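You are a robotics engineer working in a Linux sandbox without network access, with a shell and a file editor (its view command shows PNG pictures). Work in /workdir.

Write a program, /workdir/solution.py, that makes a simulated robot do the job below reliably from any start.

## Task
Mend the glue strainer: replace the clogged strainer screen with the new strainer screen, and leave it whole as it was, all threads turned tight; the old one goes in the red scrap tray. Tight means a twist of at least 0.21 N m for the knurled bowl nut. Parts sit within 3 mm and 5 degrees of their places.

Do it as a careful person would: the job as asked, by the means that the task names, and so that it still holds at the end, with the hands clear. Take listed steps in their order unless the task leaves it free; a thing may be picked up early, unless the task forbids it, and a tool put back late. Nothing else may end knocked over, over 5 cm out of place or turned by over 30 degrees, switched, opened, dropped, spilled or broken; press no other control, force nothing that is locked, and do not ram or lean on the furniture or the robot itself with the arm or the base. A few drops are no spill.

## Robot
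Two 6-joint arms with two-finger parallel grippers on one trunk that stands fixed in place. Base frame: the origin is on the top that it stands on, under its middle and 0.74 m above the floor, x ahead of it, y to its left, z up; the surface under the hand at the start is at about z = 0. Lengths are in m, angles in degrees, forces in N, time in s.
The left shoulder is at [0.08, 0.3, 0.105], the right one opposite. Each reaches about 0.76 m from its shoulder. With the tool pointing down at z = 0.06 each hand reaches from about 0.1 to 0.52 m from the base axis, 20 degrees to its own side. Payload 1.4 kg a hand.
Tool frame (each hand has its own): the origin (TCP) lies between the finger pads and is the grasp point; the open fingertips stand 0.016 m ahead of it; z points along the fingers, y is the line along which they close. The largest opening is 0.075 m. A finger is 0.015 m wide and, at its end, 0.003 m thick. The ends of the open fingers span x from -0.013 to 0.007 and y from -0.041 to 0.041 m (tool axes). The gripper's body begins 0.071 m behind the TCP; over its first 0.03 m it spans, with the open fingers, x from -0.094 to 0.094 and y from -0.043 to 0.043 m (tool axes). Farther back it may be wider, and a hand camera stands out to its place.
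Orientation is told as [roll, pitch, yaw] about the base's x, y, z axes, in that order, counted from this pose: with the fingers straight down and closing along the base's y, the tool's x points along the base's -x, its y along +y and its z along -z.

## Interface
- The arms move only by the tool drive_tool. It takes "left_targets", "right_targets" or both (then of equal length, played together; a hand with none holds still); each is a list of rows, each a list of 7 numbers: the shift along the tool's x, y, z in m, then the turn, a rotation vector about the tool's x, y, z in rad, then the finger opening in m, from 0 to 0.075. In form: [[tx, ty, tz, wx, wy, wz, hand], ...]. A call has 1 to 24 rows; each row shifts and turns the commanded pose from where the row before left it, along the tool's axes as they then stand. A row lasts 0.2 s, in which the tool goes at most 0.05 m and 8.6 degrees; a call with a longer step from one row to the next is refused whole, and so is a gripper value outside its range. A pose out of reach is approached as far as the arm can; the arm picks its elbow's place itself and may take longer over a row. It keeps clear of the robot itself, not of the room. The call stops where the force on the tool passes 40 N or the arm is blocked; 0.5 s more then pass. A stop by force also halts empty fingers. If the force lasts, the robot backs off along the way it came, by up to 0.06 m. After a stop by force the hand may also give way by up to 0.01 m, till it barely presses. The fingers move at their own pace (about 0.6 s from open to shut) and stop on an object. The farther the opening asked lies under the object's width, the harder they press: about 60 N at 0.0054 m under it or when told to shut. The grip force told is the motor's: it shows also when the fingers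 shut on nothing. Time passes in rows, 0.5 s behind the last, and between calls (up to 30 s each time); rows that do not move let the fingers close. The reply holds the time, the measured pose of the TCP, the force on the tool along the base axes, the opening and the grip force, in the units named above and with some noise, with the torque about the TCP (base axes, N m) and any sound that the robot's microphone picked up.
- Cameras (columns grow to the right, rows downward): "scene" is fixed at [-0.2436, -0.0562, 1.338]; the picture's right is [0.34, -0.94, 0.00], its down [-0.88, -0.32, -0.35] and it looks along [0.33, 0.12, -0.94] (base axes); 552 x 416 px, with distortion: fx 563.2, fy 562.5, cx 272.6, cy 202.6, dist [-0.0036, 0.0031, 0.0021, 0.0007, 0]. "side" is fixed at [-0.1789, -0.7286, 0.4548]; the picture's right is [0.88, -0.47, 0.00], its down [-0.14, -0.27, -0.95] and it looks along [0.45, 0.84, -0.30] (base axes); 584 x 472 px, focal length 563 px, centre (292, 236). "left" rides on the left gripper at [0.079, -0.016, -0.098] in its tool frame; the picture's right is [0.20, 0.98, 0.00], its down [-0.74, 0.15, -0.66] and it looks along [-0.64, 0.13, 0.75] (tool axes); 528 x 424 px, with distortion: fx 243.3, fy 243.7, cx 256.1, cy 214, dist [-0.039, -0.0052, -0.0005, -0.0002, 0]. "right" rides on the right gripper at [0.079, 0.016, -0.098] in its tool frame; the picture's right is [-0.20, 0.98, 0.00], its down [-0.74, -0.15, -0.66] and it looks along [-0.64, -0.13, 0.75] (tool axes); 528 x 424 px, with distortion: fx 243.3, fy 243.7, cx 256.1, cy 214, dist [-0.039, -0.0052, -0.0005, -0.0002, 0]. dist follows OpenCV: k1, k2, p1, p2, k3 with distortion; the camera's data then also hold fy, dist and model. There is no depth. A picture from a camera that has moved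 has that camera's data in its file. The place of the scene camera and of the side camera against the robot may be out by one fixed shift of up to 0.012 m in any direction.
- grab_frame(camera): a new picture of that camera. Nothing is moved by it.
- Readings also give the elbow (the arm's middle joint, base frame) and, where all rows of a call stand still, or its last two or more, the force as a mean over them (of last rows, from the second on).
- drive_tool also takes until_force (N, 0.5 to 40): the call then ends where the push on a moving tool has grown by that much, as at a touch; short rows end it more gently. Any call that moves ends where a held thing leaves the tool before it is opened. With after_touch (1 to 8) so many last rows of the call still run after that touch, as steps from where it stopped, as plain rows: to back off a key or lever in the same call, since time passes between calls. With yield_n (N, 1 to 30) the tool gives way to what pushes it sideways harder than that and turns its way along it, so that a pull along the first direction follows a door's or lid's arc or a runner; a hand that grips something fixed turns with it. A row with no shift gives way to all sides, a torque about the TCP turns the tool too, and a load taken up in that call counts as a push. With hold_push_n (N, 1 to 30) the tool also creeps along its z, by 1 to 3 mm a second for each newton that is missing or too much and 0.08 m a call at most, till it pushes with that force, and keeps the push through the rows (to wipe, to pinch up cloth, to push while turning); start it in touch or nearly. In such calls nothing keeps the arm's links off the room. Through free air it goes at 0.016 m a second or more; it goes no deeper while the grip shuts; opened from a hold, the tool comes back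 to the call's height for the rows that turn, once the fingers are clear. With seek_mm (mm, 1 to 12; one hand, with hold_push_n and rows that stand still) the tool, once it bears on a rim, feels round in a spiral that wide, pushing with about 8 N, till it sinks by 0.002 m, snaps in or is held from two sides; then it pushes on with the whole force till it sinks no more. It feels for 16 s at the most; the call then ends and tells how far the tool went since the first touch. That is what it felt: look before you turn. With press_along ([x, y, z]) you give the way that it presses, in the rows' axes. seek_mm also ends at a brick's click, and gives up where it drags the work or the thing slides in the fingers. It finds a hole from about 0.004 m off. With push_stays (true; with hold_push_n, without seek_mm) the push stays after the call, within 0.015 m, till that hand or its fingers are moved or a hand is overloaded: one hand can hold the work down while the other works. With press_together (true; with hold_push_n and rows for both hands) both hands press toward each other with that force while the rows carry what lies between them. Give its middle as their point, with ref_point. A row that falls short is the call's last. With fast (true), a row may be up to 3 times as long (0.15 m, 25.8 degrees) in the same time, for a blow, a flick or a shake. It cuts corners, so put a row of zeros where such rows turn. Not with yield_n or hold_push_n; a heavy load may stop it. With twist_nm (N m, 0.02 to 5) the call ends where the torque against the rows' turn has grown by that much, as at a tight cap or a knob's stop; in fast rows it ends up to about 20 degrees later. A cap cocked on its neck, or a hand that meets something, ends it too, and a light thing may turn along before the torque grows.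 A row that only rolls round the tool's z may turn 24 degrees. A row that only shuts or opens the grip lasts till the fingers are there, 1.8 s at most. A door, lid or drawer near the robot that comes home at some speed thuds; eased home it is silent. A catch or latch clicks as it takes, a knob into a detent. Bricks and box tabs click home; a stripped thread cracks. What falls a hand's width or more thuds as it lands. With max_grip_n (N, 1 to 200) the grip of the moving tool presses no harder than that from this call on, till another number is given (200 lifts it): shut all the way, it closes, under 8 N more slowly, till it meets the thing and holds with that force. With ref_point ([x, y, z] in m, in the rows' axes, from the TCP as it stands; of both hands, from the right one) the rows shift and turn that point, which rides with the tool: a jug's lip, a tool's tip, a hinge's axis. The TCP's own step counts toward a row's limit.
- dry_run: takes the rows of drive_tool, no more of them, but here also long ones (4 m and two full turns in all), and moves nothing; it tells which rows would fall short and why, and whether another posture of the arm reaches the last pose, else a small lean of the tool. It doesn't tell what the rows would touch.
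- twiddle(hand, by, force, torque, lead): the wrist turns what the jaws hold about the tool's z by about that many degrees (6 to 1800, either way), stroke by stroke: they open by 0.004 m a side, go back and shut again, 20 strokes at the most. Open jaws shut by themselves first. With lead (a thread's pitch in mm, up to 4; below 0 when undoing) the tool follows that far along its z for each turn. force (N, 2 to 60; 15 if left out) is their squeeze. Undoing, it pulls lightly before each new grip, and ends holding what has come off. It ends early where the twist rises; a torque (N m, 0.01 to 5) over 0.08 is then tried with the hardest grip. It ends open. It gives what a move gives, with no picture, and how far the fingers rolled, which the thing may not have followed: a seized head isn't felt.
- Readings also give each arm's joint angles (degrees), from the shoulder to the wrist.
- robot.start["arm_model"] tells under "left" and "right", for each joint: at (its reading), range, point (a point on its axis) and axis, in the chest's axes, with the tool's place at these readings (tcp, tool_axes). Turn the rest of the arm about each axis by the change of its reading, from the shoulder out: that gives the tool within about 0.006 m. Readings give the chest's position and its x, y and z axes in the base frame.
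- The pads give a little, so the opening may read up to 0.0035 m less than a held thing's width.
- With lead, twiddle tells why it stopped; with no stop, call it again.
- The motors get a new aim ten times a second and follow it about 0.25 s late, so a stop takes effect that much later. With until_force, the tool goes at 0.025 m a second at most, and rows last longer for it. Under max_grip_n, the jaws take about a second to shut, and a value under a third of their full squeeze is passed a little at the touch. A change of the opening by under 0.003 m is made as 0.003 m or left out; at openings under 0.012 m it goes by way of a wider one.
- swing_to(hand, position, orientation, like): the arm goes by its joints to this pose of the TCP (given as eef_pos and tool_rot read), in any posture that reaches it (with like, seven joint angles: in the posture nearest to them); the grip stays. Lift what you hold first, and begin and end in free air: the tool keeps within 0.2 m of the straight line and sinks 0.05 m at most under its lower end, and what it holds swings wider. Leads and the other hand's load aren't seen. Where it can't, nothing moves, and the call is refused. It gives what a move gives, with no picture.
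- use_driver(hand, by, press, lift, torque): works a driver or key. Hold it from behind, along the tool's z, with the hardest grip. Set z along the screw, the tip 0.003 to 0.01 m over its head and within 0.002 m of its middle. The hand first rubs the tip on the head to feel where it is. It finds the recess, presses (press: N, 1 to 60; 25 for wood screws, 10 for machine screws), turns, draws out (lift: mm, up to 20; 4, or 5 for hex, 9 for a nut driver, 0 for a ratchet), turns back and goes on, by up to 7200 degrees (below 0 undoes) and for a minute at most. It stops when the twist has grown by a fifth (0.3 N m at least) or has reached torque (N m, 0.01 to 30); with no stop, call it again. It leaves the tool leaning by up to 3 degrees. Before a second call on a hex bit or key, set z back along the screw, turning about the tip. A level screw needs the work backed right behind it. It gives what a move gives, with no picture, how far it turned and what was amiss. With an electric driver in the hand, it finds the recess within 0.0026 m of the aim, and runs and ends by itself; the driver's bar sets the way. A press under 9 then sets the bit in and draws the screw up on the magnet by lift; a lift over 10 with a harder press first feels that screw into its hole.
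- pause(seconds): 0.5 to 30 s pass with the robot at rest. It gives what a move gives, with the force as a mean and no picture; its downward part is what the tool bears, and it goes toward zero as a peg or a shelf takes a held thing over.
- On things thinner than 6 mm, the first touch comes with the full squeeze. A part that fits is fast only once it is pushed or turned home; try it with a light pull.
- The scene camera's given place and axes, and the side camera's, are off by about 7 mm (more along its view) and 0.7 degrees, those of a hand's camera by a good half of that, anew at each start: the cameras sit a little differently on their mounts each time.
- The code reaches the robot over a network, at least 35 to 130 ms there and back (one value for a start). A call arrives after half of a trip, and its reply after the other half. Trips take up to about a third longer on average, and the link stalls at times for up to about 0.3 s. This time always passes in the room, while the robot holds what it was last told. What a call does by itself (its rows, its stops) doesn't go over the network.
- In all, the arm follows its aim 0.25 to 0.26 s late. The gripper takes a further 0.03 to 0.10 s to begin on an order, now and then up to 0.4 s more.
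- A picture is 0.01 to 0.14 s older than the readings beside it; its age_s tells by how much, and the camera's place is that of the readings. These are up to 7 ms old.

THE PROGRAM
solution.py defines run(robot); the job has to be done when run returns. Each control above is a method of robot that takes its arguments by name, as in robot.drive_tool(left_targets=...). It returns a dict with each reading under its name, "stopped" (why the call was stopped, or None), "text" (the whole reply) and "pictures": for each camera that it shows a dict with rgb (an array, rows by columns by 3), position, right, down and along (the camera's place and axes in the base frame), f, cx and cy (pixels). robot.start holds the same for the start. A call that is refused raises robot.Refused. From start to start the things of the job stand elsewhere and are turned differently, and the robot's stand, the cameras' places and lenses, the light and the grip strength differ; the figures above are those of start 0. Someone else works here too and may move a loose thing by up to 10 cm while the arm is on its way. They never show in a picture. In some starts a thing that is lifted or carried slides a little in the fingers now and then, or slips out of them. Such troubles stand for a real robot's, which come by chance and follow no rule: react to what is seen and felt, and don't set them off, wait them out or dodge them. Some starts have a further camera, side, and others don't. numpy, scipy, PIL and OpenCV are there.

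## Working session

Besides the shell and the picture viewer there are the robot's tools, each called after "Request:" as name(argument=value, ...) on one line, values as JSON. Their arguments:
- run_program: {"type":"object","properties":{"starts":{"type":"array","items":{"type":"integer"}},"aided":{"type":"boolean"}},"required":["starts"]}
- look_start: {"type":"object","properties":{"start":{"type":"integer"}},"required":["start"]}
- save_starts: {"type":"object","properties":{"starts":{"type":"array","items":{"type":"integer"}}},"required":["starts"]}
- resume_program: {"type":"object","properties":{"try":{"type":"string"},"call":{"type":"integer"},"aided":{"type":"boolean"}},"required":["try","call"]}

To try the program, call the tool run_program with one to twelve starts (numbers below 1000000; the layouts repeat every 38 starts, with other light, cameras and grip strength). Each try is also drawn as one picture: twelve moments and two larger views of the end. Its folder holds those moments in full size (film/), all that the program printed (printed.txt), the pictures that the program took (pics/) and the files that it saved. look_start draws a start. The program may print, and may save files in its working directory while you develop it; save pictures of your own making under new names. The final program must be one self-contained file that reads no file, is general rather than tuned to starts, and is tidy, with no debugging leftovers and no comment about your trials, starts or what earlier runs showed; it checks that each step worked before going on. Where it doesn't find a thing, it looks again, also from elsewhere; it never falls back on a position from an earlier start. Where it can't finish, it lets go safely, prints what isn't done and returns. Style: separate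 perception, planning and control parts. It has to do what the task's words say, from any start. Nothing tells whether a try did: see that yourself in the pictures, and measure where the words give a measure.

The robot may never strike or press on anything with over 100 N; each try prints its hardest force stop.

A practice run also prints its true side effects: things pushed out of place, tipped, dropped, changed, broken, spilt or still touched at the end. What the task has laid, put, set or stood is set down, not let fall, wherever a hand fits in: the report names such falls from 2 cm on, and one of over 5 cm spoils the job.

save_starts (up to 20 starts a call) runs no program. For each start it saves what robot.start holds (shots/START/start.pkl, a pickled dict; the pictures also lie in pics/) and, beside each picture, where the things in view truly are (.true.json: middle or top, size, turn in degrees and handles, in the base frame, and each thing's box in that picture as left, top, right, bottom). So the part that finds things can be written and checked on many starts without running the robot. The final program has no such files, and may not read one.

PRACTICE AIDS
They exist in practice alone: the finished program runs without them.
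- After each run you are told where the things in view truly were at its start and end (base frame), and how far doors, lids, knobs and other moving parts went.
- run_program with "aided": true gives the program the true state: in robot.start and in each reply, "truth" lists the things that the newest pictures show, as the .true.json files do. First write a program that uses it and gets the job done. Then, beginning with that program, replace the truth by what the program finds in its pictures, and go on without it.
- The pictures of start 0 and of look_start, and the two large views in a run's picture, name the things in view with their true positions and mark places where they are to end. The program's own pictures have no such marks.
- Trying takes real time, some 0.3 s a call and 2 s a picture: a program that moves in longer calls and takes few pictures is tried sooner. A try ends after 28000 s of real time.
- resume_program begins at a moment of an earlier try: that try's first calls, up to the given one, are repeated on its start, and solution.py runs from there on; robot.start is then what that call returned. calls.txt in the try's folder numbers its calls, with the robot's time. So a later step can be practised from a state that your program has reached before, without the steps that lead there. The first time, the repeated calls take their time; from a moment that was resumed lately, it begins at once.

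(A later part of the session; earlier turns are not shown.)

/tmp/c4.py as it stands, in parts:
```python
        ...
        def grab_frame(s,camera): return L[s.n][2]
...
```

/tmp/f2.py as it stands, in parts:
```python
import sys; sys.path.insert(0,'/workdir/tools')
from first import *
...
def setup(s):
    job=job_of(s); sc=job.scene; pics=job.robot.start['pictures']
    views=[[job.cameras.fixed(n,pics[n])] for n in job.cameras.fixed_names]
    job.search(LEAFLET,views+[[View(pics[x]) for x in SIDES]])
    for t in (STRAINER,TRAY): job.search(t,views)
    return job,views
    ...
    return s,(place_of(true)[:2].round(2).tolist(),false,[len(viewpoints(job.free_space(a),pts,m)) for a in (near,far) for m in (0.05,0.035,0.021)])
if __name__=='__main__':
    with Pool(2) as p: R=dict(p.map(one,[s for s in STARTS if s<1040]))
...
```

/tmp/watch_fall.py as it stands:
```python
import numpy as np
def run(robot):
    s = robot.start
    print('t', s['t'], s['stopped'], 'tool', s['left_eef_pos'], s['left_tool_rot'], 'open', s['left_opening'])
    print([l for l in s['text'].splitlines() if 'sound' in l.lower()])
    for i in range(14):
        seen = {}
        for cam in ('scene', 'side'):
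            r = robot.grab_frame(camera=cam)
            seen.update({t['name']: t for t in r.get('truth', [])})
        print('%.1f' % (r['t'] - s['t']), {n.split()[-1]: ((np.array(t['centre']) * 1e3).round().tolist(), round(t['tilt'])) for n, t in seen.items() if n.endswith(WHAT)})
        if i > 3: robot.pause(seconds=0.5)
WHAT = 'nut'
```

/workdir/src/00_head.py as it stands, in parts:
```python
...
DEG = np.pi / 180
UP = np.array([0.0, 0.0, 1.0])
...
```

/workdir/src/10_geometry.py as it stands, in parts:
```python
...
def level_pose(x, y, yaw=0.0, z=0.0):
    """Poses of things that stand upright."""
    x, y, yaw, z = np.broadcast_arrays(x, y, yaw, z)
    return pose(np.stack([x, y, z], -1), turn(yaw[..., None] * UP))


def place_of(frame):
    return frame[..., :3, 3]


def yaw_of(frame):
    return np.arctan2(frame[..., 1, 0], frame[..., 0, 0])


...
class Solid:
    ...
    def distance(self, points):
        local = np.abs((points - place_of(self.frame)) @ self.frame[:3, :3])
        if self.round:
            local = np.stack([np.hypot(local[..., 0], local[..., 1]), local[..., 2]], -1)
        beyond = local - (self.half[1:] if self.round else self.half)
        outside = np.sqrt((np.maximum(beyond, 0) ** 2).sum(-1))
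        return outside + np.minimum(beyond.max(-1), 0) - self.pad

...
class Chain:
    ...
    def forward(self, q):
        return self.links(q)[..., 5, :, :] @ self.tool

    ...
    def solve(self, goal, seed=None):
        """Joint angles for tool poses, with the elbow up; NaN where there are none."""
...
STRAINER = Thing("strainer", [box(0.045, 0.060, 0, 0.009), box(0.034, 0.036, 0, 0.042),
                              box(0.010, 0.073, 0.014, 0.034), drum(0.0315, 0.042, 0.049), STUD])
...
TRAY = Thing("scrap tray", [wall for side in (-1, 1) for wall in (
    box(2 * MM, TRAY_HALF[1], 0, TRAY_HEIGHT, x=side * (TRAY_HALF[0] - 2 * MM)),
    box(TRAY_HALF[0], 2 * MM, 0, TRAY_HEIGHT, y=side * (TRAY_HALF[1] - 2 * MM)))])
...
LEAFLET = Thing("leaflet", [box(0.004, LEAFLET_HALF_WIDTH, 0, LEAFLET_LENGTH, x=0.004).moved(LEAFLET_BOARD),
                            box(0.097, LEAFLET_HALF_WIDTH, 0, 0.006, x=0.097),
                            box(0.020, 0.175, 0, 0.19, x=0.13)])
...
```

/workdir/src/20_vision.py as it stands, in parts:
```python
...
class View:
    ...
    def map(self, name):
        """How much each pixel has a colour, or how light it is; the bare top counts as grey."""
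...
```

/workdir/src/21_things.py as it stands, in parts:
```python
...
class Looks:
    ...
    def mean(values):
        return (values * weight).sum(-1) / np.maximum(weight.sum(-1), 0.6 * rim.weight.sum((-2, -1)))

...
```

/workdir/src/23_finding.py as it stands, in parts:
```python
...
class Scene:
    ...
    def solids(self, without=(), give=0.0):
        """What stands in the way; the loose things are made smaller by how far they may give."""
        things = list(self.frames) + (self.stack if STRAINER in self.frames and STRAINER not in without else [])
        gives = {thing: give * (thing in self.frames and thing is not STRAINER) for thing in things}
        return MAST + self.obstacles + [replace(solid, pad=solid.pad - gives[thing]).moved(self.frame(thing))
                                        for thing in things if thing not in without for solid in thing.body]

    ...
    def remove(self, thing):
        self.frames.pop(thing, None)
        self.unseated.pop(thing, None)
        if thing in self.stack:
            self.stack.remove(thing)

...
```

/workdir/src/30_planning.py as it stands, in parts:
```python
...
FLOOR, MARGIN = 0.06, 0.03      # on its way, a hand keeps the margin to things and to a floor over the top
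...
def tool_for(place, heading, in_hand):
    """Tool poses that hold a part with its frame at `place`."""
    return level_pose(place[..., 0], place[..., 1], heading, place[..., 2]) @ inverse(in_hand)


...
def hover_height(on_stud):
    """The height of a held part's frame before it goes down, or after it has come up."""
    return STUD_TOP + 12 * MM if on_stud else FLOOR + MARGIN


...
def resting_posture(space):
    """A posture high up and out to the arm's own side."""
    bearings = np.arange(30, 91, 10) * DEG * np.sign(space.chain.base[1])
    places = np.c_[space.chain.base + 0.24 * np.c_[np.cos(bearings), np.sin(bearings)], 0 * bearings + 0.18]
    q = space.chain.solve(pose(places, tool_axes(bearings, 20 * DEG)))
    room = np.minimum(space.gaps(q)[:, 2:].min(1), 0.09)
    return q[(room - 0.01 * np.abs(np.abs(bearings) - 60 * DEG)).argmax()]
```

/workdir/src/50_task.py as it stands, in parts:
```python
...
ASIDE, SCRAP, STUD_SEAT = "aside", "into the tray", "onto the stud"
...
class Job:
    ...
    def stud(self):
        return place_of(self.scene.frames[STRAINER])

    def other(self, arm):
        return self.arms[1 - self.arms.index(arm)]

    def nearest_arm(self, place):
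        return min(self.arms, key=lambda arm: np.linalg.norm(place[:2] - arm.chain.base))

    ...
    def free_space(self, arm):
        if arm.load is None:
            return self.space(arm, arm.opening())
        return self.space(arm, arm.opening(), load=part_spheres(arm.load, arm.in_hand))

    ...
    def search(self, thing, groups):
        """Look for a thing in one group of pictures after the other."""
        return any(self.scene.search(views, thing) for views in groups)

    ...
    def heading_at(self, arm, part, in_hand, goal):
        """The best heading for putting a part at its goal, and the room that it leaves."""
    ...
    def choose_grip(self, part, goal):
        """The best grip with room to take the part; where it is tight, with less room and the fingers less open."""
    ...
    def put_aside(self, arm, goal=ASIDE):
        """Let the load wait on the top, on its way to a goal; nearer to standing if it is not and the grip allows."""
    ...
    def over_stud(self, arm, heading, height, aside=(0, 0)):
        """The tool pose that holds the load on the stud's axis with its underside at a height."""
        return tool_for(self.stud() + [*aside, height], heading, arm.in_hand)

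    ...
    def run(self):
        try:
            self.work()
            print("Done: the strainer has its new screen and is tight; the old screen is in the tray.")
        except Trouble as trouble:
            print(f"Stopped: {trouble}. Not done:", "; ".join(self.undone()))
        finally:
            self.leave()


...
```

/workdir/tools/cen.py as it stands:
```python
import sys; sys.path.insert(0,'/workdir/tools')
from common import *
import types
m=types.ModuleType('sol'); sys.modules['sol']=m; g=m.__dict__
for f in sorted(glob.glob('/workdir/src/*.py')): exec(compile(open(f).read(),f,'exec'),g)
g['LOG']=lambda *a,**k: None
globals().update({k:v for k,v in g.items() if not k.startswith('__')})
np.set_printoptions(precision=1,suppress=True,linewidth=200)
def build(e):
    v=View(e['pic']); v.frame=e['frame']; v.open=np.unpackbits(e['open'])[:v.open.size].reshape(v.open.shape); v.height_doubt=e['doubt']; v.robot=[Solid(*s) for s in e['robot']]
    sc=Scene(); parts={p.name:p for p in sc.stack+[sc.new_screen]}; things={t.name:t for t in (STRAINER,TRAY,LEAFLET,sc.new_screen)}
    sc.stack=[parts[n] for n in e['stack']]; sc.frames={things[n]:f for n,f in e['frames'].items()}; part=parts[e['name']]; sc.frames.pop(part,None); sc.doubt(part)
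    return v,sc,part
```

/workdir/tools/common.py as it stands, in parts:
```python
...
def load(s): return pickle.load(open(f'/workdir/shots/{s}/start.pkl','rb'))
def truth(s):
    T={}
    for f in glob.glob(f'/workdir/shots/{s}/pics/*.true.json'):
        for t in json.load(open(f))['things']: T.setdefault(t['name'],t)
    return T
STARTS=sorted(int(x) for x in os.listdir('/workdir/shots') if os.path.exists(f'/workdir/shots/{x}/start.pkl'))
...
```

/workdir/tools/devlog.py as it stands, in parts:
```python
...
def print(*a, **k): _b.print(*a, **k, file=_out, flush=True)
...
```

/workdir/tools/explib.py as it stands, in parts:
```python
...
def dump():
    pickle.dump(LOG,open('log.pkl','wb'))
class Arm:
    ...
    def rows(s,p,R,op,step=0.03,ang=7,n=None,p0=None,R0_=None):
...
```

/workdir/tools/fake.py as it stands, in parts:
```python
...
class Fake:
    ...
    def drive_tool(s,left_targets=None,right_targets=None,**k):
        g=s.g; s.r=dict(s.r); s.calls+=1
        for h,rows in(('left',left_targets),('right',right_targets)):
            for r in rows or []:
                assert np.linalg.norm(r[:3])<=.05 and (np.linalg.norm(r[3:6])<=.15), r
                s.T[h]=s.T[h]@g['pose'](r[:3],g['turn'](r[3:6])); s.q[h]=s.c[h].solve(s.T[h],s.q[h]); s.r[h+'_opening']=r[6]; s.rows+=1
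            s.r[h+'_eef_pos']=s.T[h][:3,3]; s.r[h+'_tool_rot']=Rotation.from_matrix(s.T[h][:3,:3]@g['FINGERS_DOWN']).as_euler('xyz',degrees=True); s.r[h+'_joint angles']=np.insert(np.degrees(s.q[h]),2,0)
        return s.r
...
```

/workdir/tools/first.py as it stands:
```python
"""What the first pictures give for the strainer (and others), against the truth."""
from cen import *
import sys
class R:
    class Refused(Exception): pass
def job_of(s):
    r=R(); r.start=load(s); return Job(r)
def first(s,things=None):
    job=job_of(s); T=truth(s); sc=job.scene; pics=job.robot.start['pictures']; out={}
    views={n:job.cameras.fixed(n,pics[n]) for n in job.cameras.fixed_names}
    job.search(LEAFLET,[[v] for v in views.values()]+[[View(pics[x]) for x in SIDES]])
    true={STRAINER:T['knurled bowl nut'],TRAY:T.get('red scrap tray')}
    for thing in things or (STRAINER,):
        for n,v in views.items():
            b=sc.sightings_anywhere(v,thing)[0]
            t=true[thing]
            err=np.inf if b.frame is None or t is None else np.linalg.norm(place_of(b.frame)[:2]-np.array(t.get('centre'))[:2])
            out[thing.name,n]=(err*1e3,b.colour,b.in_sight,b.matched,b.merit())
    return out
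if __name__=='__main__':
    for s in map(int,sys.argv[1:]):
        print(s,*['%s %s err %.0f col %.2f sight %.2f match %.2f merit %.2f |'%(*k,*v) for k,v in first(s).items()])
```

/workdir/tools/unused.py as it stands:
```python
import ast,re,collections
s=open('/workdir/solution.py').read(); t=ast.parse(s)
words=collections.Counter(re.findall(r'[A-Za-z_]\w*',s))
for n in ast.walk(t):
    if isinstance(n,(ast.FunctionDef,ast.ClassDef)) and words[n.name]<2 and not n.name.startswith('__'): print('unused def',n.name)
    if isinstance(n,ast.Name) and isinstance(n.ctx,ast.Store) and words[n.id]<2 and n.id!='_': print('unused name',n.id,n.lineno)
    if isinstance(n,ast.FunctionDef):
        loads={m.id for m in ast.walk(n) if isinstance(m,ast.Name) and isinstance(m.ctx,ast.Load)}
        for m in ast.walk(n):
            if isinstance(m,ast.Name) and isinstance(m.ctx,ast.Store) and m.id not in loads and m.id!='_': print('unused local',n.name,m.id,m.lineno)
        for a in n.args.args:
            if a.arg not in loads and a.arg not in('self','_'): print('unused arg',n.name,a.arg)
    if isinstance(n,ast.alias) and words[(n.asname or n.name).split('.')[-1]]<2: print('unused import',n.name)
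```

Request:
resume_program(try="054_start208", call=167, aided=true)

```text
start 208: the program crashed; ended at 343 s after 2 calls; force stops 0; side effects: strainer bowl on the floor; picture: runs/056_start208/film.png
truly, at the start (base frame, m): new strainer screen middle [0.199, -0.025, 0.031], turned -138.0 degrees; blue screen retainer middle [0.17, 0.15, 0.11], turned -90.0 degrees; clear strainer bowl middle [0.17, 0.15, 0.083], turned -90.0 degrees; red sealing collar middle [0.17, 0.15, 0.128], turned -90.0 degrees; knurled bowl nut middle [0.17, 0.15, 0.142], turned -90.0 degrees; clogged strainer screen middle [0.17, 0.15, 0.073], turned -90.0 degrees; red scrap tray inside top [0.2, -0.16, 0.004], turned -90.0 degrees; red scrap tray middle [0.2, -0.16, 0.015], turned -90.0 degrees; leaflet middle [0.399, 0.176, 0.133], turned -77.0 degrees
truly, at the end (base frame, m): new strainer screen middle [0.199, -0.025, 0.031], turned -138.0 degrees; blue screen retainer middle [0.17, 0.15, 0.11], turned -90.0 degrees; clear strainer bowl middle [0.246, 0.647, 0.028], turned 92.0 degrees; red sealing collar middle [0.264, 0.032, 0.005], turned -27.0 degrees; knurled bowl nut middle [0.268, 0.461, 0.009], turned 129.0 degrees; clogged strainer screen middle [0.17, 0.15, 0.073], turned -90.0 degrees; red scrap tray inside top [0.2, -0.16, 0.004], turned -90.0 degrees; red scrap tray middle [0.2, -0.16, 0.015], turned -90.0 degrees; leaflet middle [0.399, 0.176, 0.133], turned -77.0 degrees
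t 342.2 stopped in row 22 (left hand): the held thing left the tool; the commanded pose is now the measured one tool [0.1814, 0.5408, 0.1595] [0.6, -29.7, 30.7] open 0.0347
[]
Traceback (most recent call last):
  File "solution.py", line 11, in run
    print('%.1f' % (r['t'] - s['t']), {n.split()[-1]: ((np.array(t['centre']) * 1e3).round().tolist(), round(t['tilt'])) for n, t in seen.items() if n.endswith(WHAT)})
                    ~^^^^^
KeyError: 't'
```

```bash
cd /workdir; sed -i "s/^WHAT = 'bowl'/WHAT = 'nut'/" solution.py
```

```text
(no output)
```

Request:
resume_program(try="053_start201", call=317, aided=true)

```text
start 201: the program crashed; ended at 534 s after 2 calls; force stops 0; side effects: strainer nut on the floor; picture: runs/057_start201/film.png
truly, at the start (base frame, m): new strainer screen middle [0.203, 0.054, 0.031], turned 163.0 degrees; blue screen retainer middle [0.17, 0.15, 0.11], turned -90.0 degrees; clear strainer bowl middle [0.17, 0.15, 0.083], turned -90.0 degrees; red sealing collar middle [0.17, 0.15, 0.128], turned -90.0 degrees; knurled bowl nut middle [0.17, 0.15, 0.142], turned -90.0 degrees; clogged strainer screen middle [0.17, 0.15, 0.073], turned -90.0 degrees; red scrap tray inside top [0.2, -0.16, 0.004], turned -90.0 degrees; leaflet middle [0.41, 0.151, 0.133], turned -105.0 degrees; red scrap tray middle [0.2, -0.16, 0.015], turned -90.0 degrees
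truly, at the end (base frame, m): new strainer screen middle [0.17, 0.15, 0.073], turned 177.0 degrees; blue screen retainer middle [0.17, 0.15, 0.11], turned -94.0 degrees; clear strainer bowl middle [0.17, 0.15, 0.083], turned -130.0 degrees; red sealing collar middle [0.17, 0.15, 0.129], turned -93.0 degrees; knurled bowl nut middle [0.645, -0.221, 0.006], turned 2.0 degrees; clogged strainer screen middle [0.199, -0.163, 0.035], turned -95.0 degrees; red scrap tray inside top [0.2, -0.16, 0.004], turned -90.0 degrees; leaflet middle [0.414, 0.151, 0.133], turned -104.0 degrees; red scrap tray middle [0.2, -0.16, 0.015], turned -90.0 degrees
t 534.2 stopped in row 8 (left hand): the held thing left the tool; the commanded pose is now the measured one tool [0.1923, 0.1442, 0.1898] [5.8, -17.0, -53.2] open 0.0
[]
Traceback (most recent call last):
  File "solution.py", line 11, in run
    print('%.1f' % (r['t'] - s['t']), {n.split()[-1]: ((np.array(t['centre']) * 1e3).round().tolist(), round(t['tilt'])) for n, t in seen.items() if n.endswith(WHAT)})
                    ~^^^^^
KeyError: 't'
```

```bash
cd /workdir; cp solution.py /tmp/watch_fall.py; cp old/final_d.py solution.py
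```

```text
(no output)
```

```bash
cd /workdir; cat > /tmp/probe.py <<'E'
import numpy as np
from scipy.spatial.transform import Rotation as R
DOWN = np.diag([-1., 1, -1])
def where(robot):
    seen = {}
    for cam in ('scene', 'left', 'side'):
        seen.update({t['name']: t for t in robot.grab_frame(camera=cam).get('truth', [])})
    return [((np.array(t['centre']) * 1e3).round().tolist(), round(t['tilt'])) for n, t in seen.items() if n.endswith('nut')]
def run(robot):
    s = robot.drive_tool(left_targets=[[0] * 7], max_grip_n=FORCE)
    print('grip', s['left_gripper_force'], s['left_opening'], s['stopped'], where(robot))
    p0, A0 = np.array(s['left_eef_pos']), R.from_euler('xyz', s['left_tool_rot'], degrees=True).as_matrix() @ DOWN
    p1, A1 = np.array([0.1923, 0.1442, 0.195]), R.from_euler('xyz', [5.8, -17.0, -53.2], degrees=True).as_matrix() @ DOWN
    w = R.from_matrix(A0.T @ A1).as_rotvec() / 9; rows = []; A = A0; p = p0
    for u in np.arange(1, 10) / 9:
        q = p0 + (p1 - p0) * [u, u, min(1, 1.3 * u)]
        rows.append([*(A.T @ (q - p)).round(4).tolist(), *w.round(4).tolist(), 0]); A = A @ R.from_rotvec(w).as_matrix(); p = q
    r = robot.drive_tool(left_targets=rows + [[0] * 7])
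    print(r['stopped'], r['left_eef_pos'], r['left_opening'], where(robot))
    robot.pause(seconds=2); print(where(robot))
E
(cat /tmp/probe.py; echo "FORCE = 60") > solution.py
```

```text
(no output)
```

Request:
resume_program(try="053_start201", call=316, aided=true)

```text
start 201: the program ran to its end; ended at 537 s after 12 calls; force stops 0; side effects: none; picture: runs/058_start201/film.png
truly, at the start (base frame, m): new strainer screen middle [0.203, 0.054, 0.031], turned 163.0 degrees; blue screen retainer middle [0.17, 0.15, 0.11], turned -90.0 degrees; clear strainer bowl middle [0.17, 0.15, 0.083], turned -90.0 degrees; red sealing collar middle [0.17, 0.15, 0.128], turned -90.0 degrees; knurled bowl nut middle [0.17, 0.15, 0.142], turned -90.0 degrees; clogged strainer screen middle [0.17, 0.15, 0.073], turned -90.0 degrees; red scrap tray inside top [0.2, -0.16, 0.004], turned -90.0 degrees; leaflet middle [0.41, 0.151, 0.133], turned -105.0 degrees; red scrap tray middle [0.2, -0.16, 0.015], turned -90.0 degrees
truly, at the end (base frame, m): new strainer screen middle [0.17, 0.15, 0.073], turned 177.0 degrees; blue screen retainer middle [0.17, 0.15, 0.11], turned -94.0 degrees; clear strainer bowl middle [0.17, 0.15, 0.083], turned -130.0 degrees; red sealing collar middle [0.17, 0.15, 0.129], turned -93.0 degrees; knurled bowl nut middle [0.183, -0.057, 0.009], turned -140.0 degrees; clogged strainer screen middle [0.199, -0.166, 0.035], turned -95.0 degrees; red scrap tray inside top [0.2, -0.168, 0.004], turned -87.0 degrees; leaflet middle [0.41, 0.151, 0.133], turned -105.0 degrees; red scrap tray middle [0.2, -0.168, 0.015], turned -87.0 degrees
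grip 54.8 0.0308 None [([132.0, -7.0, 92.0], 1)]
stopped in row 9 (left hand): the held thing left the tool; the commanded pose is now the measured one [0.1881, 0.1271, 0.2002] 0.0 [([190.0, -62.0, 12.0], 30)]
[([183.0, -57.0, 9.0], 0)]
```

```bash
cd /workdir; (cat /tmp/probe.py; echo "FORCE = 15") > solution.py
```

```text
(no output)
```

Request:
resume_program(try="053_start201", call=316, aided=true)

```text
start 201: the program ran to its end; ended at 537 s after 12 calls; force stops 0; side effects: none; picture: runs/059_start201/film.png
truly, at the start (base frame, m): new strainer screen middle [0.203, 0.054, 0.031], turned 163.0 degrees; blue screen retainer middle [0.17, 0.15, 0.11], turned -90.0 degrees; clear strainer bowl middle [0.17, 0.15, 0.083], turned -90.0 degrees; red sealing collar middle [0.17, 0.15, 0.128], turned -90.0 degrees; knurled bowl nut middle [0.17, 0.15, 0.142], turned -90.0 degrees; clogged strainer screen middle [0.17, 0.15, 0.073], turned -90.0 degrees; red scrap tray inside top [0.2, -0.16, 0.004], turned -90.0 degrees; leaflet middle [0.41, 0.151, 0.133], turned -105.0 degrees; red scrap tray middle [0.2, -0.16, 0.015], turned -90.0 degrees
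truly, at the end (base frame, m): new strainer screen middle [0.17, 0.15, 0.073], turned 177.0 degrees; blue screen retainer middle [0.17, 0.15, 0.11], turned -94.0 degrees; clear strainer bowl middle [0.171, 0.15, 0.083], turned -126.0 degrees; red sealing collar middle [0.171, 0.15, 0.129], turned -94.0 degrees; knurled bowl nut middle [0.071, 0.067, 0.009], turned 49.0 degrees; clogged strainer screen middle [0.199, -0.163, 0.035], turned -95.0 degrees; red scrap tray inside top [0.2, -0.16, 0.004], turned -90.0 degrees; leaflet middle [0.41, 0.151, 0.133], turned -105.0 degrees; red scrap tray middle [0.2, -0.16, 0.015], turned -90.0 degrees
grip 18.7 0.0312 None [([132.0, -7.0, 93.0], 1)]
stopped in row 9 (left hand): the held thing left the tool; the commanded pose is now the measured one [0.1877, 0.1288, 0.1987] 0.0196 [([69.0, 72.0, 11.0], 16)]
[([71.0, 67.0, 9.0], 0)]
```

```bash
cd /workdir; cp old/final_d.py solution.py
```

```text
(no output)
```

```bash
cd /workdir; python - <<'E'
s=open('/tmp/probe.py').read()
a=s.index("    p1, A1 =");b=s.index("    r = robot.drive_tool(left_targets=rows")
s=s[:a]+'''    rows = [[*(A0.T @ np.array([dx, 0, dz]) * 1e-3).round(4).tolist(), 0, 0, 0, 0] for dx, dz in [(0, 20)] * 4 + [(15, 0), (15, 0), (-15, 0), (-15, 0)] * 3]
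'''+s[b:]
open('/tmp/probe2.py','w').write(s)
E
(cat /tmp/probe2.py; echo "FORCE = 60") > solution.py
```

```text
(no output)
```

Request:
resume_program(try="053_start201", call=316, aided=true)

```text
start 201: the program ran to its end; ended at 539 s after 12 calls; force stops 0; side effects: strainer nut is still touched; picture: runs/060_start201/film.png
truly, at the start (base frame, m): new strainer screen middle [0.203, 0.054, 0.031], turned 163.0 degrees; blue screen retainer middle [0.17, 0.15, 0.11], turned -90.0 degrees; clear strainer bowl middle [0.17, 0.15, 0.083], turned -90.0 degrees; red sealing collar middle [0.17, 0.15, 0.128], turned -90.0 degrees; knurled bowl nut middle [0.17, 0.15, 0.142], turned -90.0 degrees; clogged strainer screen middle [0.17, 0.15, 0.073], turned -90.0 degrees; red scrap tray inside top [0.2, -0.16, 0.004], turned -90.0 degrees; leaflet middle [0.41, 0.151, 0.133], turned -105.0 degrees; red scrap tray middle [0.2, -0.16, 0.015], turned -90.0 degrees
truly, at the end (base frame, m): new strainer screen middle [0.17, 0.15, 0.073], turned 177.0 degrees; blue screen retainer middle [0.17, 0.15, 0.11], turned -94.0 degrees; clear strainer bowl middle [0.17, 0.15, 0.083], turned -130.0 degrees; red sealing collar middle [0.17, 0.15, 0.129], turned -93.0 degrees; knurled bowl nut middle [0.133, -0.008, 0.174], turned -62.0 degrees; clogged strainer screen middle [0.199, -0.163, 0.035], turned -95.0 degrees; red scrap tray inside top [0.2, -0.16, 0.004], turned -90.0 degrees; red scrap tray middle [0.2, -0.16, 0.015], turned -90.0 degrees; leaflet middle [0.41, 0.151, 0.133], turned -105.0 degrees
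grip 54.9 0.0308 None [([132.0, -7.0, 92.0], 1)]
None [0.1465, 0.0114, 0.1828] 0.0308 [([133.0, -8.0, 174.0], 1)]
[([133.0, -8.0, 174.0], 1)]
```

```bash
cd /workdir; (cat /tmp/probe2.py; echo "FORCE = 12") > solution.py
```

```text
(no output)
```

Request:
resume_program(try="053_start201", call=316, aided=true)

```text
start 201: the program ran to its end; ended at 539 s after 12 calls; force stops 0; side effects: strainer nut is still touched; picture: runs/061_start201/film.png
truly, at the start (base frame, m): new strainer screen middle [0.203, 0.054, 0.031], turned 163.0 degrees; blue screen retainer middle [0.17, 0.15, 0.11], turned -90.0 degrees; clear strainer bowl middle [0.17, 0.15, 0.083], turned -90.0 degrees; red sealing collar middle [0.17, 0.15, 0.128], turned -90.0 degrees; knurled bowl nut middle [0.17, 0.15, 0.142], turned -90.0 degrees; clogged strainer screen middle [0.17, 0.15, 0.073], turned -90.0 degrees; red scrap tray inside top [0.2, -0.16, 0.004], turned -90.0 degrees; leaflet middle [0.41, 0.151, 0.133], turned -105.0 degrees; red scrap tray middle [0.2, -0.16, 0.015], turned -90.0 degrees
truly, at the end (base frame, m): new strainer screen middle [0.17, 0.15, 0.073], turned 177.0 degrees; blue screen retainer middle [0.17, 0.15, 0.11], turned -94.0 degrees; clear strainer bowl middle [0.17, 0.15, 0.083], turned -130.0 degrees; red sealing collar middle [0.17, 0.15, 0.129], turned -93.0 degrees; knurled bowl nut middle [0.133, -0.008, 0.174], turned -62.0 degrees; clogged strainer screen middle [0.199, -0.163, 0.035], turned -95.0 degrees; red scrap tray inside top [0.2, -0.16, 0.004], turned -90.0 degrees; red scrap tray middle [0.2, -0.16, 0.015], turned -90.0 degrees; leaflet middle [0.41, 0.151, 0.133], turned -105.0 degrees
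grip 13.9 0.0316 None [([132.0, -7.0, 93.0], 1)]
None [0.1465, 0.0115, 0.1827] 0.0316 [([133.0, -8.0, 174.0], 1)]
[([133.0, -8.0, 174.0], 1)]
```

```bash
cd /workdir; cp old/final_d.py solution.py
```

```text
(no output)
```

```bash
cd /workdir; sed 's/np.array(\[0.1923, 0.1442, 0.195\]), R.from_euler(.xyz., \[5.8, -17.0, -53.2\], degrees=True).as_matrix() @ DOWN/np.array([0.275, -0.03, 0.19]), A0/' /tmp/probe.py > /tmp/probe3.py; grep -c "0.275" /tmp/probe3.py; (cat /tmp/probe3.py; echo "FORCE = 60") > solution.py
```

```text
1
```

Request:
resume_program(try="053_start201", call=316, aided=true)

```text
start 201: the program ran to its end; ended at 538 s after 12 calls; force stops 0; side effects: none; picture: runs/062_start201/film.png
truly, at the start (base frame, m): new strainer screen middle [0.203, 0.054, 0.031], turned 163.0 degrees; blue screen retainer middle [0.17, 0.15, 0.11], turned -90.0 degrees; clear strainer bowl middle [0.17, 0.15, 0.083], turned -90.0 degrees; red sealing collar middle [0.17, 0.15, 0.128], turned -90.0 degrees; knurled bowl nut middle [0.17, 0.15, 0.142], turned -90.0 degrees; clogged strainer screen middle [0.17, 0.15, 0.073], turned -90.0 degrees; red scrap tray inside top [0.2, -0.16, 0.004], turned -90.0 degrees; leaflet middle [0.41, 0.151, 0.133], turned -105.0 degrees; red scrap tray middle [0.2, -0.16, 0.015], turned -90.0 degrees
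truly, at the end (base frame, m): new strainer screen middle [0.17, 0.15, 0.073], turned 177.0 degrees; blue screen retainer middle [0.17, 0.15, 0.11], turned -94.0 degrees; clear strainer bowl middle [0.17, 0.15, 0.083], turned -130.0 degrees; red sealing collar middle [0.17, 0.15, 0.129], turned -93.0 degrees; knurled bowl nut middle [0.13, -0.058, 0.009], turned -78.0 degrees; clogged strainer screen middle [0.199, -0.163, 0.035], turned -95.0 degrees; red scrap tray inside top [0.2, -0.16, 0.004], turned -90.0 degrees; red scrap tray middle [0.2, -0.16, 0.015], turned -90.0 degrees; leaflet middle [0.41, 0.151, 0.133], turned -105.0 degrees
grip 54.9 0.0308 None [([132.0, -7.0, 92.0], 1)]
stopped in row 9 (left hand): the held thing left the tool; the commanded pose is now the measured one [0.2459, -0.0206, 0.1951] 0.0 [([130.0, -58.0, 9.0], 0)]
[([130.0, -58.0, 9.0], 0)]
```

```bash
cd /workdir; (cat /tmp/probe3.py; echo "FORCE = 12") > solution.py
```

```text
(no output)
```

Request:
resume_program(try="053_start201", call=316, aided=true)

```text
start 201: the program ran to its end; ended at 539 s after 12 calls; force stops 0; side effects: none; picture: runs/063_start201/film.png
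truly, at the start (base frame, m): new strainer screen middle [0.203, 0.054, 0.031], turned 163.0 degrees; blue screen retainer middle [0.17, 0.15, 0.11], turned -90.0 degrees; clear strainer bowl middle [0.17, 0.15, 0.083], turned -90.0 degrees; red sealing collar middle [0.17, 0.15, 0.128], turned -90.0 degrees; knurled bowl nut middle [0.17, 0.15, 0.142], turned -90.0 degrees; clogged strainer screen middle [0.17, 0.15, 0.073], turned -90.0 degrees; red scrap tray inside top [0.2, -0.16, 0.004], turned -90.0 degrees; leaflet middle [0.41, 0.151, 0.133], turned -105.0 degrees; red scrap tray middle [0.2, -0.16, 0.015], turned -90.0 degrees
truly, at the end (base frame, m): new strainer screen middle [0.17, 0.15, 0.073], turned 177.0 degrees; blue screen retainer middle [0.17, 0.15, 0.11], turned -94.0 degrees; clear strainer bowl middle [0.17, 0.15, 0.083], turned -130.0 degrees; red sealing collar middle [0.17, 0.15, 0.129], turned -93.0 degrees; knurled bowl nut middle [0.266, -0.072, 0.009], turned 9.0 degrees; clogged strainer screen middle [0.199, -0.163, 0.035], turned -96.0 degrees; red scrap tray inside top [0.2, -0.161, 0.004], turned -90.0 degrees; red scrap tray middle [0.2, -0.161, 0.015], turned -90.0 degrees; leaflet middle [0.417, 0.153, 0.133], turned -103.0 degrees
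grip 13.9 0.0316 None [([132.0, -7.0, 93.0], 1)]
stopped in row 9 (left hand): the held thing left the tool; the commanded pose is now the measured one [0.2453, -0.0213, 0.1946] 0.0 [([266.0, -72.0, 9.0], 0)]
[([266.0, -72.0, 9.0], 0)]
```

```bash
cd /workdir; cp old/final_d.py solution.py
```

```text
(no output)
```

```bash
cd /workdir; cat > /tmp/p1.py <<'E'
"""Where the parts get parked, over the layouts."""
import sys; sys.path.insert(0,'/workdir/tools'); sys.path.insert(0,'/tmp')
from f2 import *
import cen,os
def prepared(s):
    f=f'/tmp/park_{s}.pkl'
    if not os.path.exists(f):
        job,views=setup(s); sc=job.scene; job.search(sc.new_screen,views); T=truth(s)
        fr={t.name:x for t,x in sc.frames.items()}
        for n,m in (('new screen','new strainer screen'),('scrap tray','red scrap tray')):
            if m in T: fr[n]=level_pose(*T[m]['centre'][:2],(T[m]['yaw']+90)*DEG if n not in fr else yaw_of(fr[n]))
        pickle.dump(fr,open(f,'wb'))
    job=job_of(s); sc=job.scene; things={t.name:t for t in (STRAINER,TRAY,LEAFLET,sc.new_screen)}
    sc.frames={things[n]:x for n,x in pickle.load(open(f,'rb')).items()}
    job.arms=[job.nearest_arm(job.stud()),job.other(job.nearest_arm(job.stud()))]
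    for a in job.arms: a.at_rest=resting_posture(job.free_space(a))
    return job
def one(s):
    job=prepared(s); sc=job.scene; out=[]; job.at_work=job.arms[0]
    if TRAY not in sc.frames: return None
    for part in sc.stack[:0:-1]:
        g=job.choose_grip(part,ASIDE); arm=g.arm; sc.remove(part); arm.load,arm.in_hand=part,g.in_hand
        def set_down(arm,place,heading):
            sp=job.free_space(arm); q0=sp.chain.solve(job.over_stud(arm,g.heading,hover_height(True))); q1=sp.chain.solve(tool_for(place+hover_height(False)*UP,heading,arm.in_hand))
            route=next(r for r in (sp.route(q0,q1,m) for m in (MARGIN,MARGIN/2,MARGIN/4)) if r is not None)
            P=place_of(sp.chain.forward(np.vstack([np.linspace(a,b,20) for a,b in zip(route,route[1:])]))@arm.in_hand)
            gap=min(x.distance(place+h*UP) for x in sc.solids() for h in (0.01,0.06))-part.radius
            out.append([np.linalg.norm(place-job.stud()),np.linalg.norm(np.diff(P,axis=0),axis=1).sum(),P[:,2].max(),gap,0,*place[:2]]); sc.frames[part]=level_pose(*place[:2],heading)
        job.set_down=set_down; job.put_aside(arm); arm.load=None
    parts=[p for p in sc.frames if isinstance(p,Part) and p is not sc.new_screen]
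    rooms=[]
    sc.remove(job.old_screen)
    for part in job.wanted:
        if part not in sc.frames: rooms.append(np.nan); continue
        job.grips_tried=[]; g=job.choose_grip(part,STUD_SEAT); rooms.append(min(g.room,job.heading_at(g.arm,part,g.in_hand,STUD_SEAT)[1])*(1 if g.arm is job.arms[0] else -1)); sc.remove(part); sc.stack.append(part)
    out=np.array(out); out[:,4]=rooms[:0:-1]
    return s,out,rooms[0]
if __name__=='__main__':
    with Pool(2) as p: R=[r for r in p.map(one,[s for s in STARTS if s<38]) if r]
    A=np.array([r[1] for r in R])*1e3; np.set_printoptions(precision=0)
    print('rows: min, median, 80%, max; columns: away, path, top, gap, room to take again (<0: other arm)')
    for i,n in enumerate(('nut','collar','bowl','retainer')): print(n.ljust(8),*np.percentile(A[:,i,:5],[0,50,80,100],axis=0),'mean path %.0f'%A[:,i,1].mean())
    print('screen room',np.sort(np.abs([r[2] for r in R]))[:6]*1e3); pickle.dump(R,open('/tmp/p1.pkl','wb'))
E
time OMP_NUM_THREADS=1 python /tmp/p1.py
```

```text
rows: min, median, 80%, max; columns: away, path, top, gap, room to take again (<0: other arm)
nut      [125. 171. 155.  63.  20.] [161. 205. 175.  71.  20.] [298. 368. 183.  76.  22.] [425. 502. 202.  97.  22.] mean path 261
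collar   [125. 172. 156.  55.  18.] [184. 223. 176.  70.  18.] [332. 391. 178.  75.  18.] [457. 585. 228.  89.  18.] mean path 297
bowl     [188. 234. 171.  69.  19.] [367. 422. 189.  74.  20.] [411. 501. 194.  81.  31.] [518. 683. 216.  93.  34.] mean path 425
retainer [127. 196. 173.  50.  20.] [395. 499. 188.  74.  21.] [431. 539. 201.  78.  24.] [519. 676. 228.  92.  24.] mean path 463
screen room [10. 13. 15. 18. 19. 19.]
real	5m18.208s
user	9m31.557s
sys	0m5.174s
```

```bash
cd /workdir; python - <<'E'
import re,glob,numpy as np,collections
D=collections.defaultdict(list)
for f in glob.glob('runs/*/out.txt'):
    for l in open(f):
        m=re.search(r'DROP (.*?) tool \[(.*?)\] \| (.*)',l)
        if not m: continue
        tool=np.array(m[2].split(),float); last=[x for x in re.findall(r'\[(.*?)\] y\S+ t(\d+)',m[3])]
        if not last: D[m[1]].append((tool[2],np.nan,np.nan,np.nan)); continue
        p=np.array(last[-1][0].split(),float); D[m[1]].append((tool[2],np.linalg.norm(p[:2]-tool[:2]),p[2],float(last[-1][1])))
for n,v in D.items():
    v=np.array(v); k=v[np.isfinite(v[:,1])]; off=k[k[:,2]<45]
    print(n.ljust(15),'n',len(v),'seen',len(k),'on stud',(k[:,2]>=45).sum(),'floor',(k[:,2]<-100).sum(),'dist pct',np.percentile(off[:,1],[25,50,75,90]).round(),'>250:',(off[:,1]>250).sum(),'of',len(off))
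E
grep -l "on the floor" runs/*/printed.txt 2>/dev/null | wc -l; grep -l "nowhere to be seen" runs/*/printed.txt runs/*/out.txt | cut -d/ -f2 | sort -u | tr '\n' ' '
```

```text
new screen      n 15 seen 10 on stud 1 floor 1 dist pct [ 34.  46. 172. 402.] >250: 2 of 9
collar          n 34 seen 27 on stud 1 floor 0 dist pct [ 27.  58.  88. 163.] >250: 0 of 26
nut             n 41 seen 34 on stud 1 floor 0 dist pct [ 39.  90. 140. 180.] >250: 1 of 33
bowl            n 51 seen 42 on stud 19 floor 1 dist pct [ 58.  98. 178. 277.] >250: 4 of 23
retainer        n 21 seen 16 on stud 3 floor 0 dist pct [ 37.  48.  79. 105.] >250: 0 of 13
clogged screen  n 23 seen 17 on stud 10 floor 0 dist pct [ 20.  34. 116. 187.] >250: 0 of 7
0
018_start16 020_start23 023_start79 025_start92 026_start102 026_start104 026_start111 026_start114 029_start118 040_start139 053_start201 054_start208 
```

```bash
cd /workdir && cmp solution.py old/final_d.py && echo same && wc -l solution.py && python tools/unused.py; awk 'length>120' solution.py | wc -l; grep -n -i -E "open\(|pickle|truth|LOG|trial|start [0-9]|debug|imwrite|\.save" solution.py | head -20
```

```text
same
2587 solution.py
0
1:"""Replace the clogged screen of the glue strainer and close the strainer again.
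286:    stack = [part("clogged screen", (17.4, 62, 13.4, 0, 42, 50, 34), "brass", 25, 20),
377:# A tint is a direction in log(red, green, blue) in which a thing stands out.
459:            logs = np.log(self.rgb + 8)
462:            grey = np.log(self.colours_at(top[None])[0] + 8) if len(top) > 100 else logs.reshape(-1, 3)
463:            level = logs.mean(-1) - np.median(grey.mean(1))
464:            red, green, blue = np.moveaxis(logs - np.median(grey - grey.mean(1, keepdims=True), 0), -1, 0)
475:            logs = cv2.GaussianBlur(np.log(self.rgb + 20), (0, 0), 0.7)
476:            dx, dy = (cv2.Sobel(logs, -1, *order, scale=1 / 8) for order in ((1, 0), (0, 1)))
595:    logs = np.log(colours + 8)
596:    tinted = ((logs[:, 12:] - logs[:, :-12]) * outline.tint[:, None]).sum(-1)
918:    def trials(self):
923:        shifts = self.shift(read, frame, believed, self.trials())
933:            trials = self.trials()
934:            rows = [trials / self.SPREAD]
936:                off = self.shift(*sighting, trials) @ rates.T - misses
1818:TRIAL_SHIFTS = np.array([(0, 0), (-2, 0), (2, 0), (0, 2), (0, -2), (-4, 0), (4, 0)]) * MM    # along and across the hand
2338:        for along, across in TRIAL_SHIFTS:
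2543:        left = [] if self.scene.in_tray(self.old_screen) else ["the clogged screen is not in the scrap tray"]
```

```bash
cd /workdir && sed -n 1,140p solution.py
```

```text
"""Replace the clogged screen of the glue strainer and close the strainer again.

The file has five parts: geometry (poses, arms, the things of the job), perception
(finding those things in pictures), planning (grips and free paths), control (moving
one arm) and the task, which uses the others step by step.
Lengths are in m and angles in rad. A pose is a 4 x 4 matrix in the base frame.
"""
import copy
from contextlib import suppress
from dataclasses import dataclass, replace
from functools import partial

import cv2
import numpy as np
from scipy import ndimage
from scipy.sparse.csgraph import dijkstra
from scipy.spatial.transform import Rotation

MM = 0.001
DEG = np.pi / 180
UP = np.array([0.0, 0.0, 1.0])
SIDES = ("left", "right")


class Trouble(Exception):
    """A step did not work out."""


# ======================================================================================
# Geometry
# ======================================================================================

FINGERS_DOWN = np.diag([-1.0, 1.0, -1.0])


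def unit(v):
    return v / np.maximum(np.linalg.norm(v, axis=-1, keepdims=True), 1e-12)


def wrap(angle):
    return (angle + np.pi) % (2 * np.pi) - np.pi


def turn(vector):
    """Rotation matrices of rotation vectors."""
    vector = np.array(vector, float)
    matrices = Rotation.from_rotvec(vector.reshape(-1, 3)).as_matrix()
    return matrices.reshape(vector.shape + (3,))


def turn_vector(matrix):
    """Rotation vectors of rotation matrices."""
    vectors = Rotation.from_matrix(matrix.reshape(-1, 3, 3)).as_rotvec()
    return vectors.reshape(matrix.shape[:-1])


def pose(place=(0, 0, 0), axes=np.eye(3)):
    place, axes = np.asarray(place, float), np.asarray(axes, float)
    result = np.zeros(np.broadcast_shapes(place.shape[:-1], axes.shape[:-2]) + (4, 4))
    result[..., :3, :3], result[..., :3, 3], result[..., 3, 3] = axes, place, 1
    return result


def level_pose(x, y, yaw=0.0, z=0.0):
    """Poses of things that stand upright."""
    x, y, yaw, z = np.broadcast_arrays(x, y, yaw, z)
    return pose(np.stack([x, y, z], -1), turn(yaw[..., None] * UP))


def place_of(frame):
    return frame[..., :3, 3]


def yaw_of(frame):
    return np.arctan2(frame[..., 1, 0], frame[..., 0, 0])


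def apart(frame, other):
    """The level distance between two poses."""
    return np.linalg.norm(frame[:2, 3] - other[:2, 3])


def inverse(frame):
    back = np.swapaxes(frame[..., :3, :3], -1, -2)
    return pose(-(back @ frame[..., :3, 3:])[..., 0], back)


def carry(frame, points):
    """Points (..., n, 3) given in a frame, expressed in that frame's parent."""
    return points @ np.swapaxes(frame[..., :3, :3], -1, -2) + frame[..., None, :3, 3]


def nudge(frame, step):
    """A pose shifted by step[:3] and turned about its origin by step[3:], in parent axes."""
    step = np.asarray(step, float)
    return pose(place_of(frame) + step[..., :3], turn(step[..., 3:]) @ frame[..., :3, :3])


def step_between(start, end):
    """The nudge that takes start to end."""
    change = end[..., :3, :3] @ np.swapaxes(start[..., :3, :3], -1, -2)
    return np.concatenate([place_of(end) - place_of(start), turn_vector(change)], -1)


def raised(frame, height):
    return pose(place_of(frame) + np.multiply.outer(height, UP), frame[..., :3, :3])


def squared_up(axes):
    """The rotation matrix nearest to three rounded axes, given as rows."""
    u, _, vt = np.linalg.svd(np.transpose(axes))
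    return u @ vt


@dataclass
class Solid:
    """A box, or a cylinder along its z, grown all round by `pad`."""
    frame: np.ndarray
    half: tuple
    round: bool = False
    pad: float = 0.0

    def moved(self, frame):
        return Solid(frame @ self.frame, self.half, self.round, self.pad)

    def distance(self, points):
        local = np.abs((points - place_of(self.frame)) @ self.frame[:3, :3])
        if self.round:
            local = np.stack([np.hypot(local[..., 0], local[..., 1]), local[..., 2]], -1)
        beyond = local - (self.half[1:] if self.round else self.half)
        outside = np.sqrt((np.maximum(beyond, 0) ** 2).sum(-1))
        return outside + np.minimum(beyond.max(-1), 0) - self.pad

    def corners(self):
        """Points whose convex hull is about the solid."""
        x, y, z = np.add(self.half, self.pad)
        if self.round:
            rim = [(x * np.cos(a), x * np.sin(a)) for a in np.arange(24) * np.pi / 12]
        else:
            rim = [(x, y), (-x, y), (-x, -y), (x, -y)]
```

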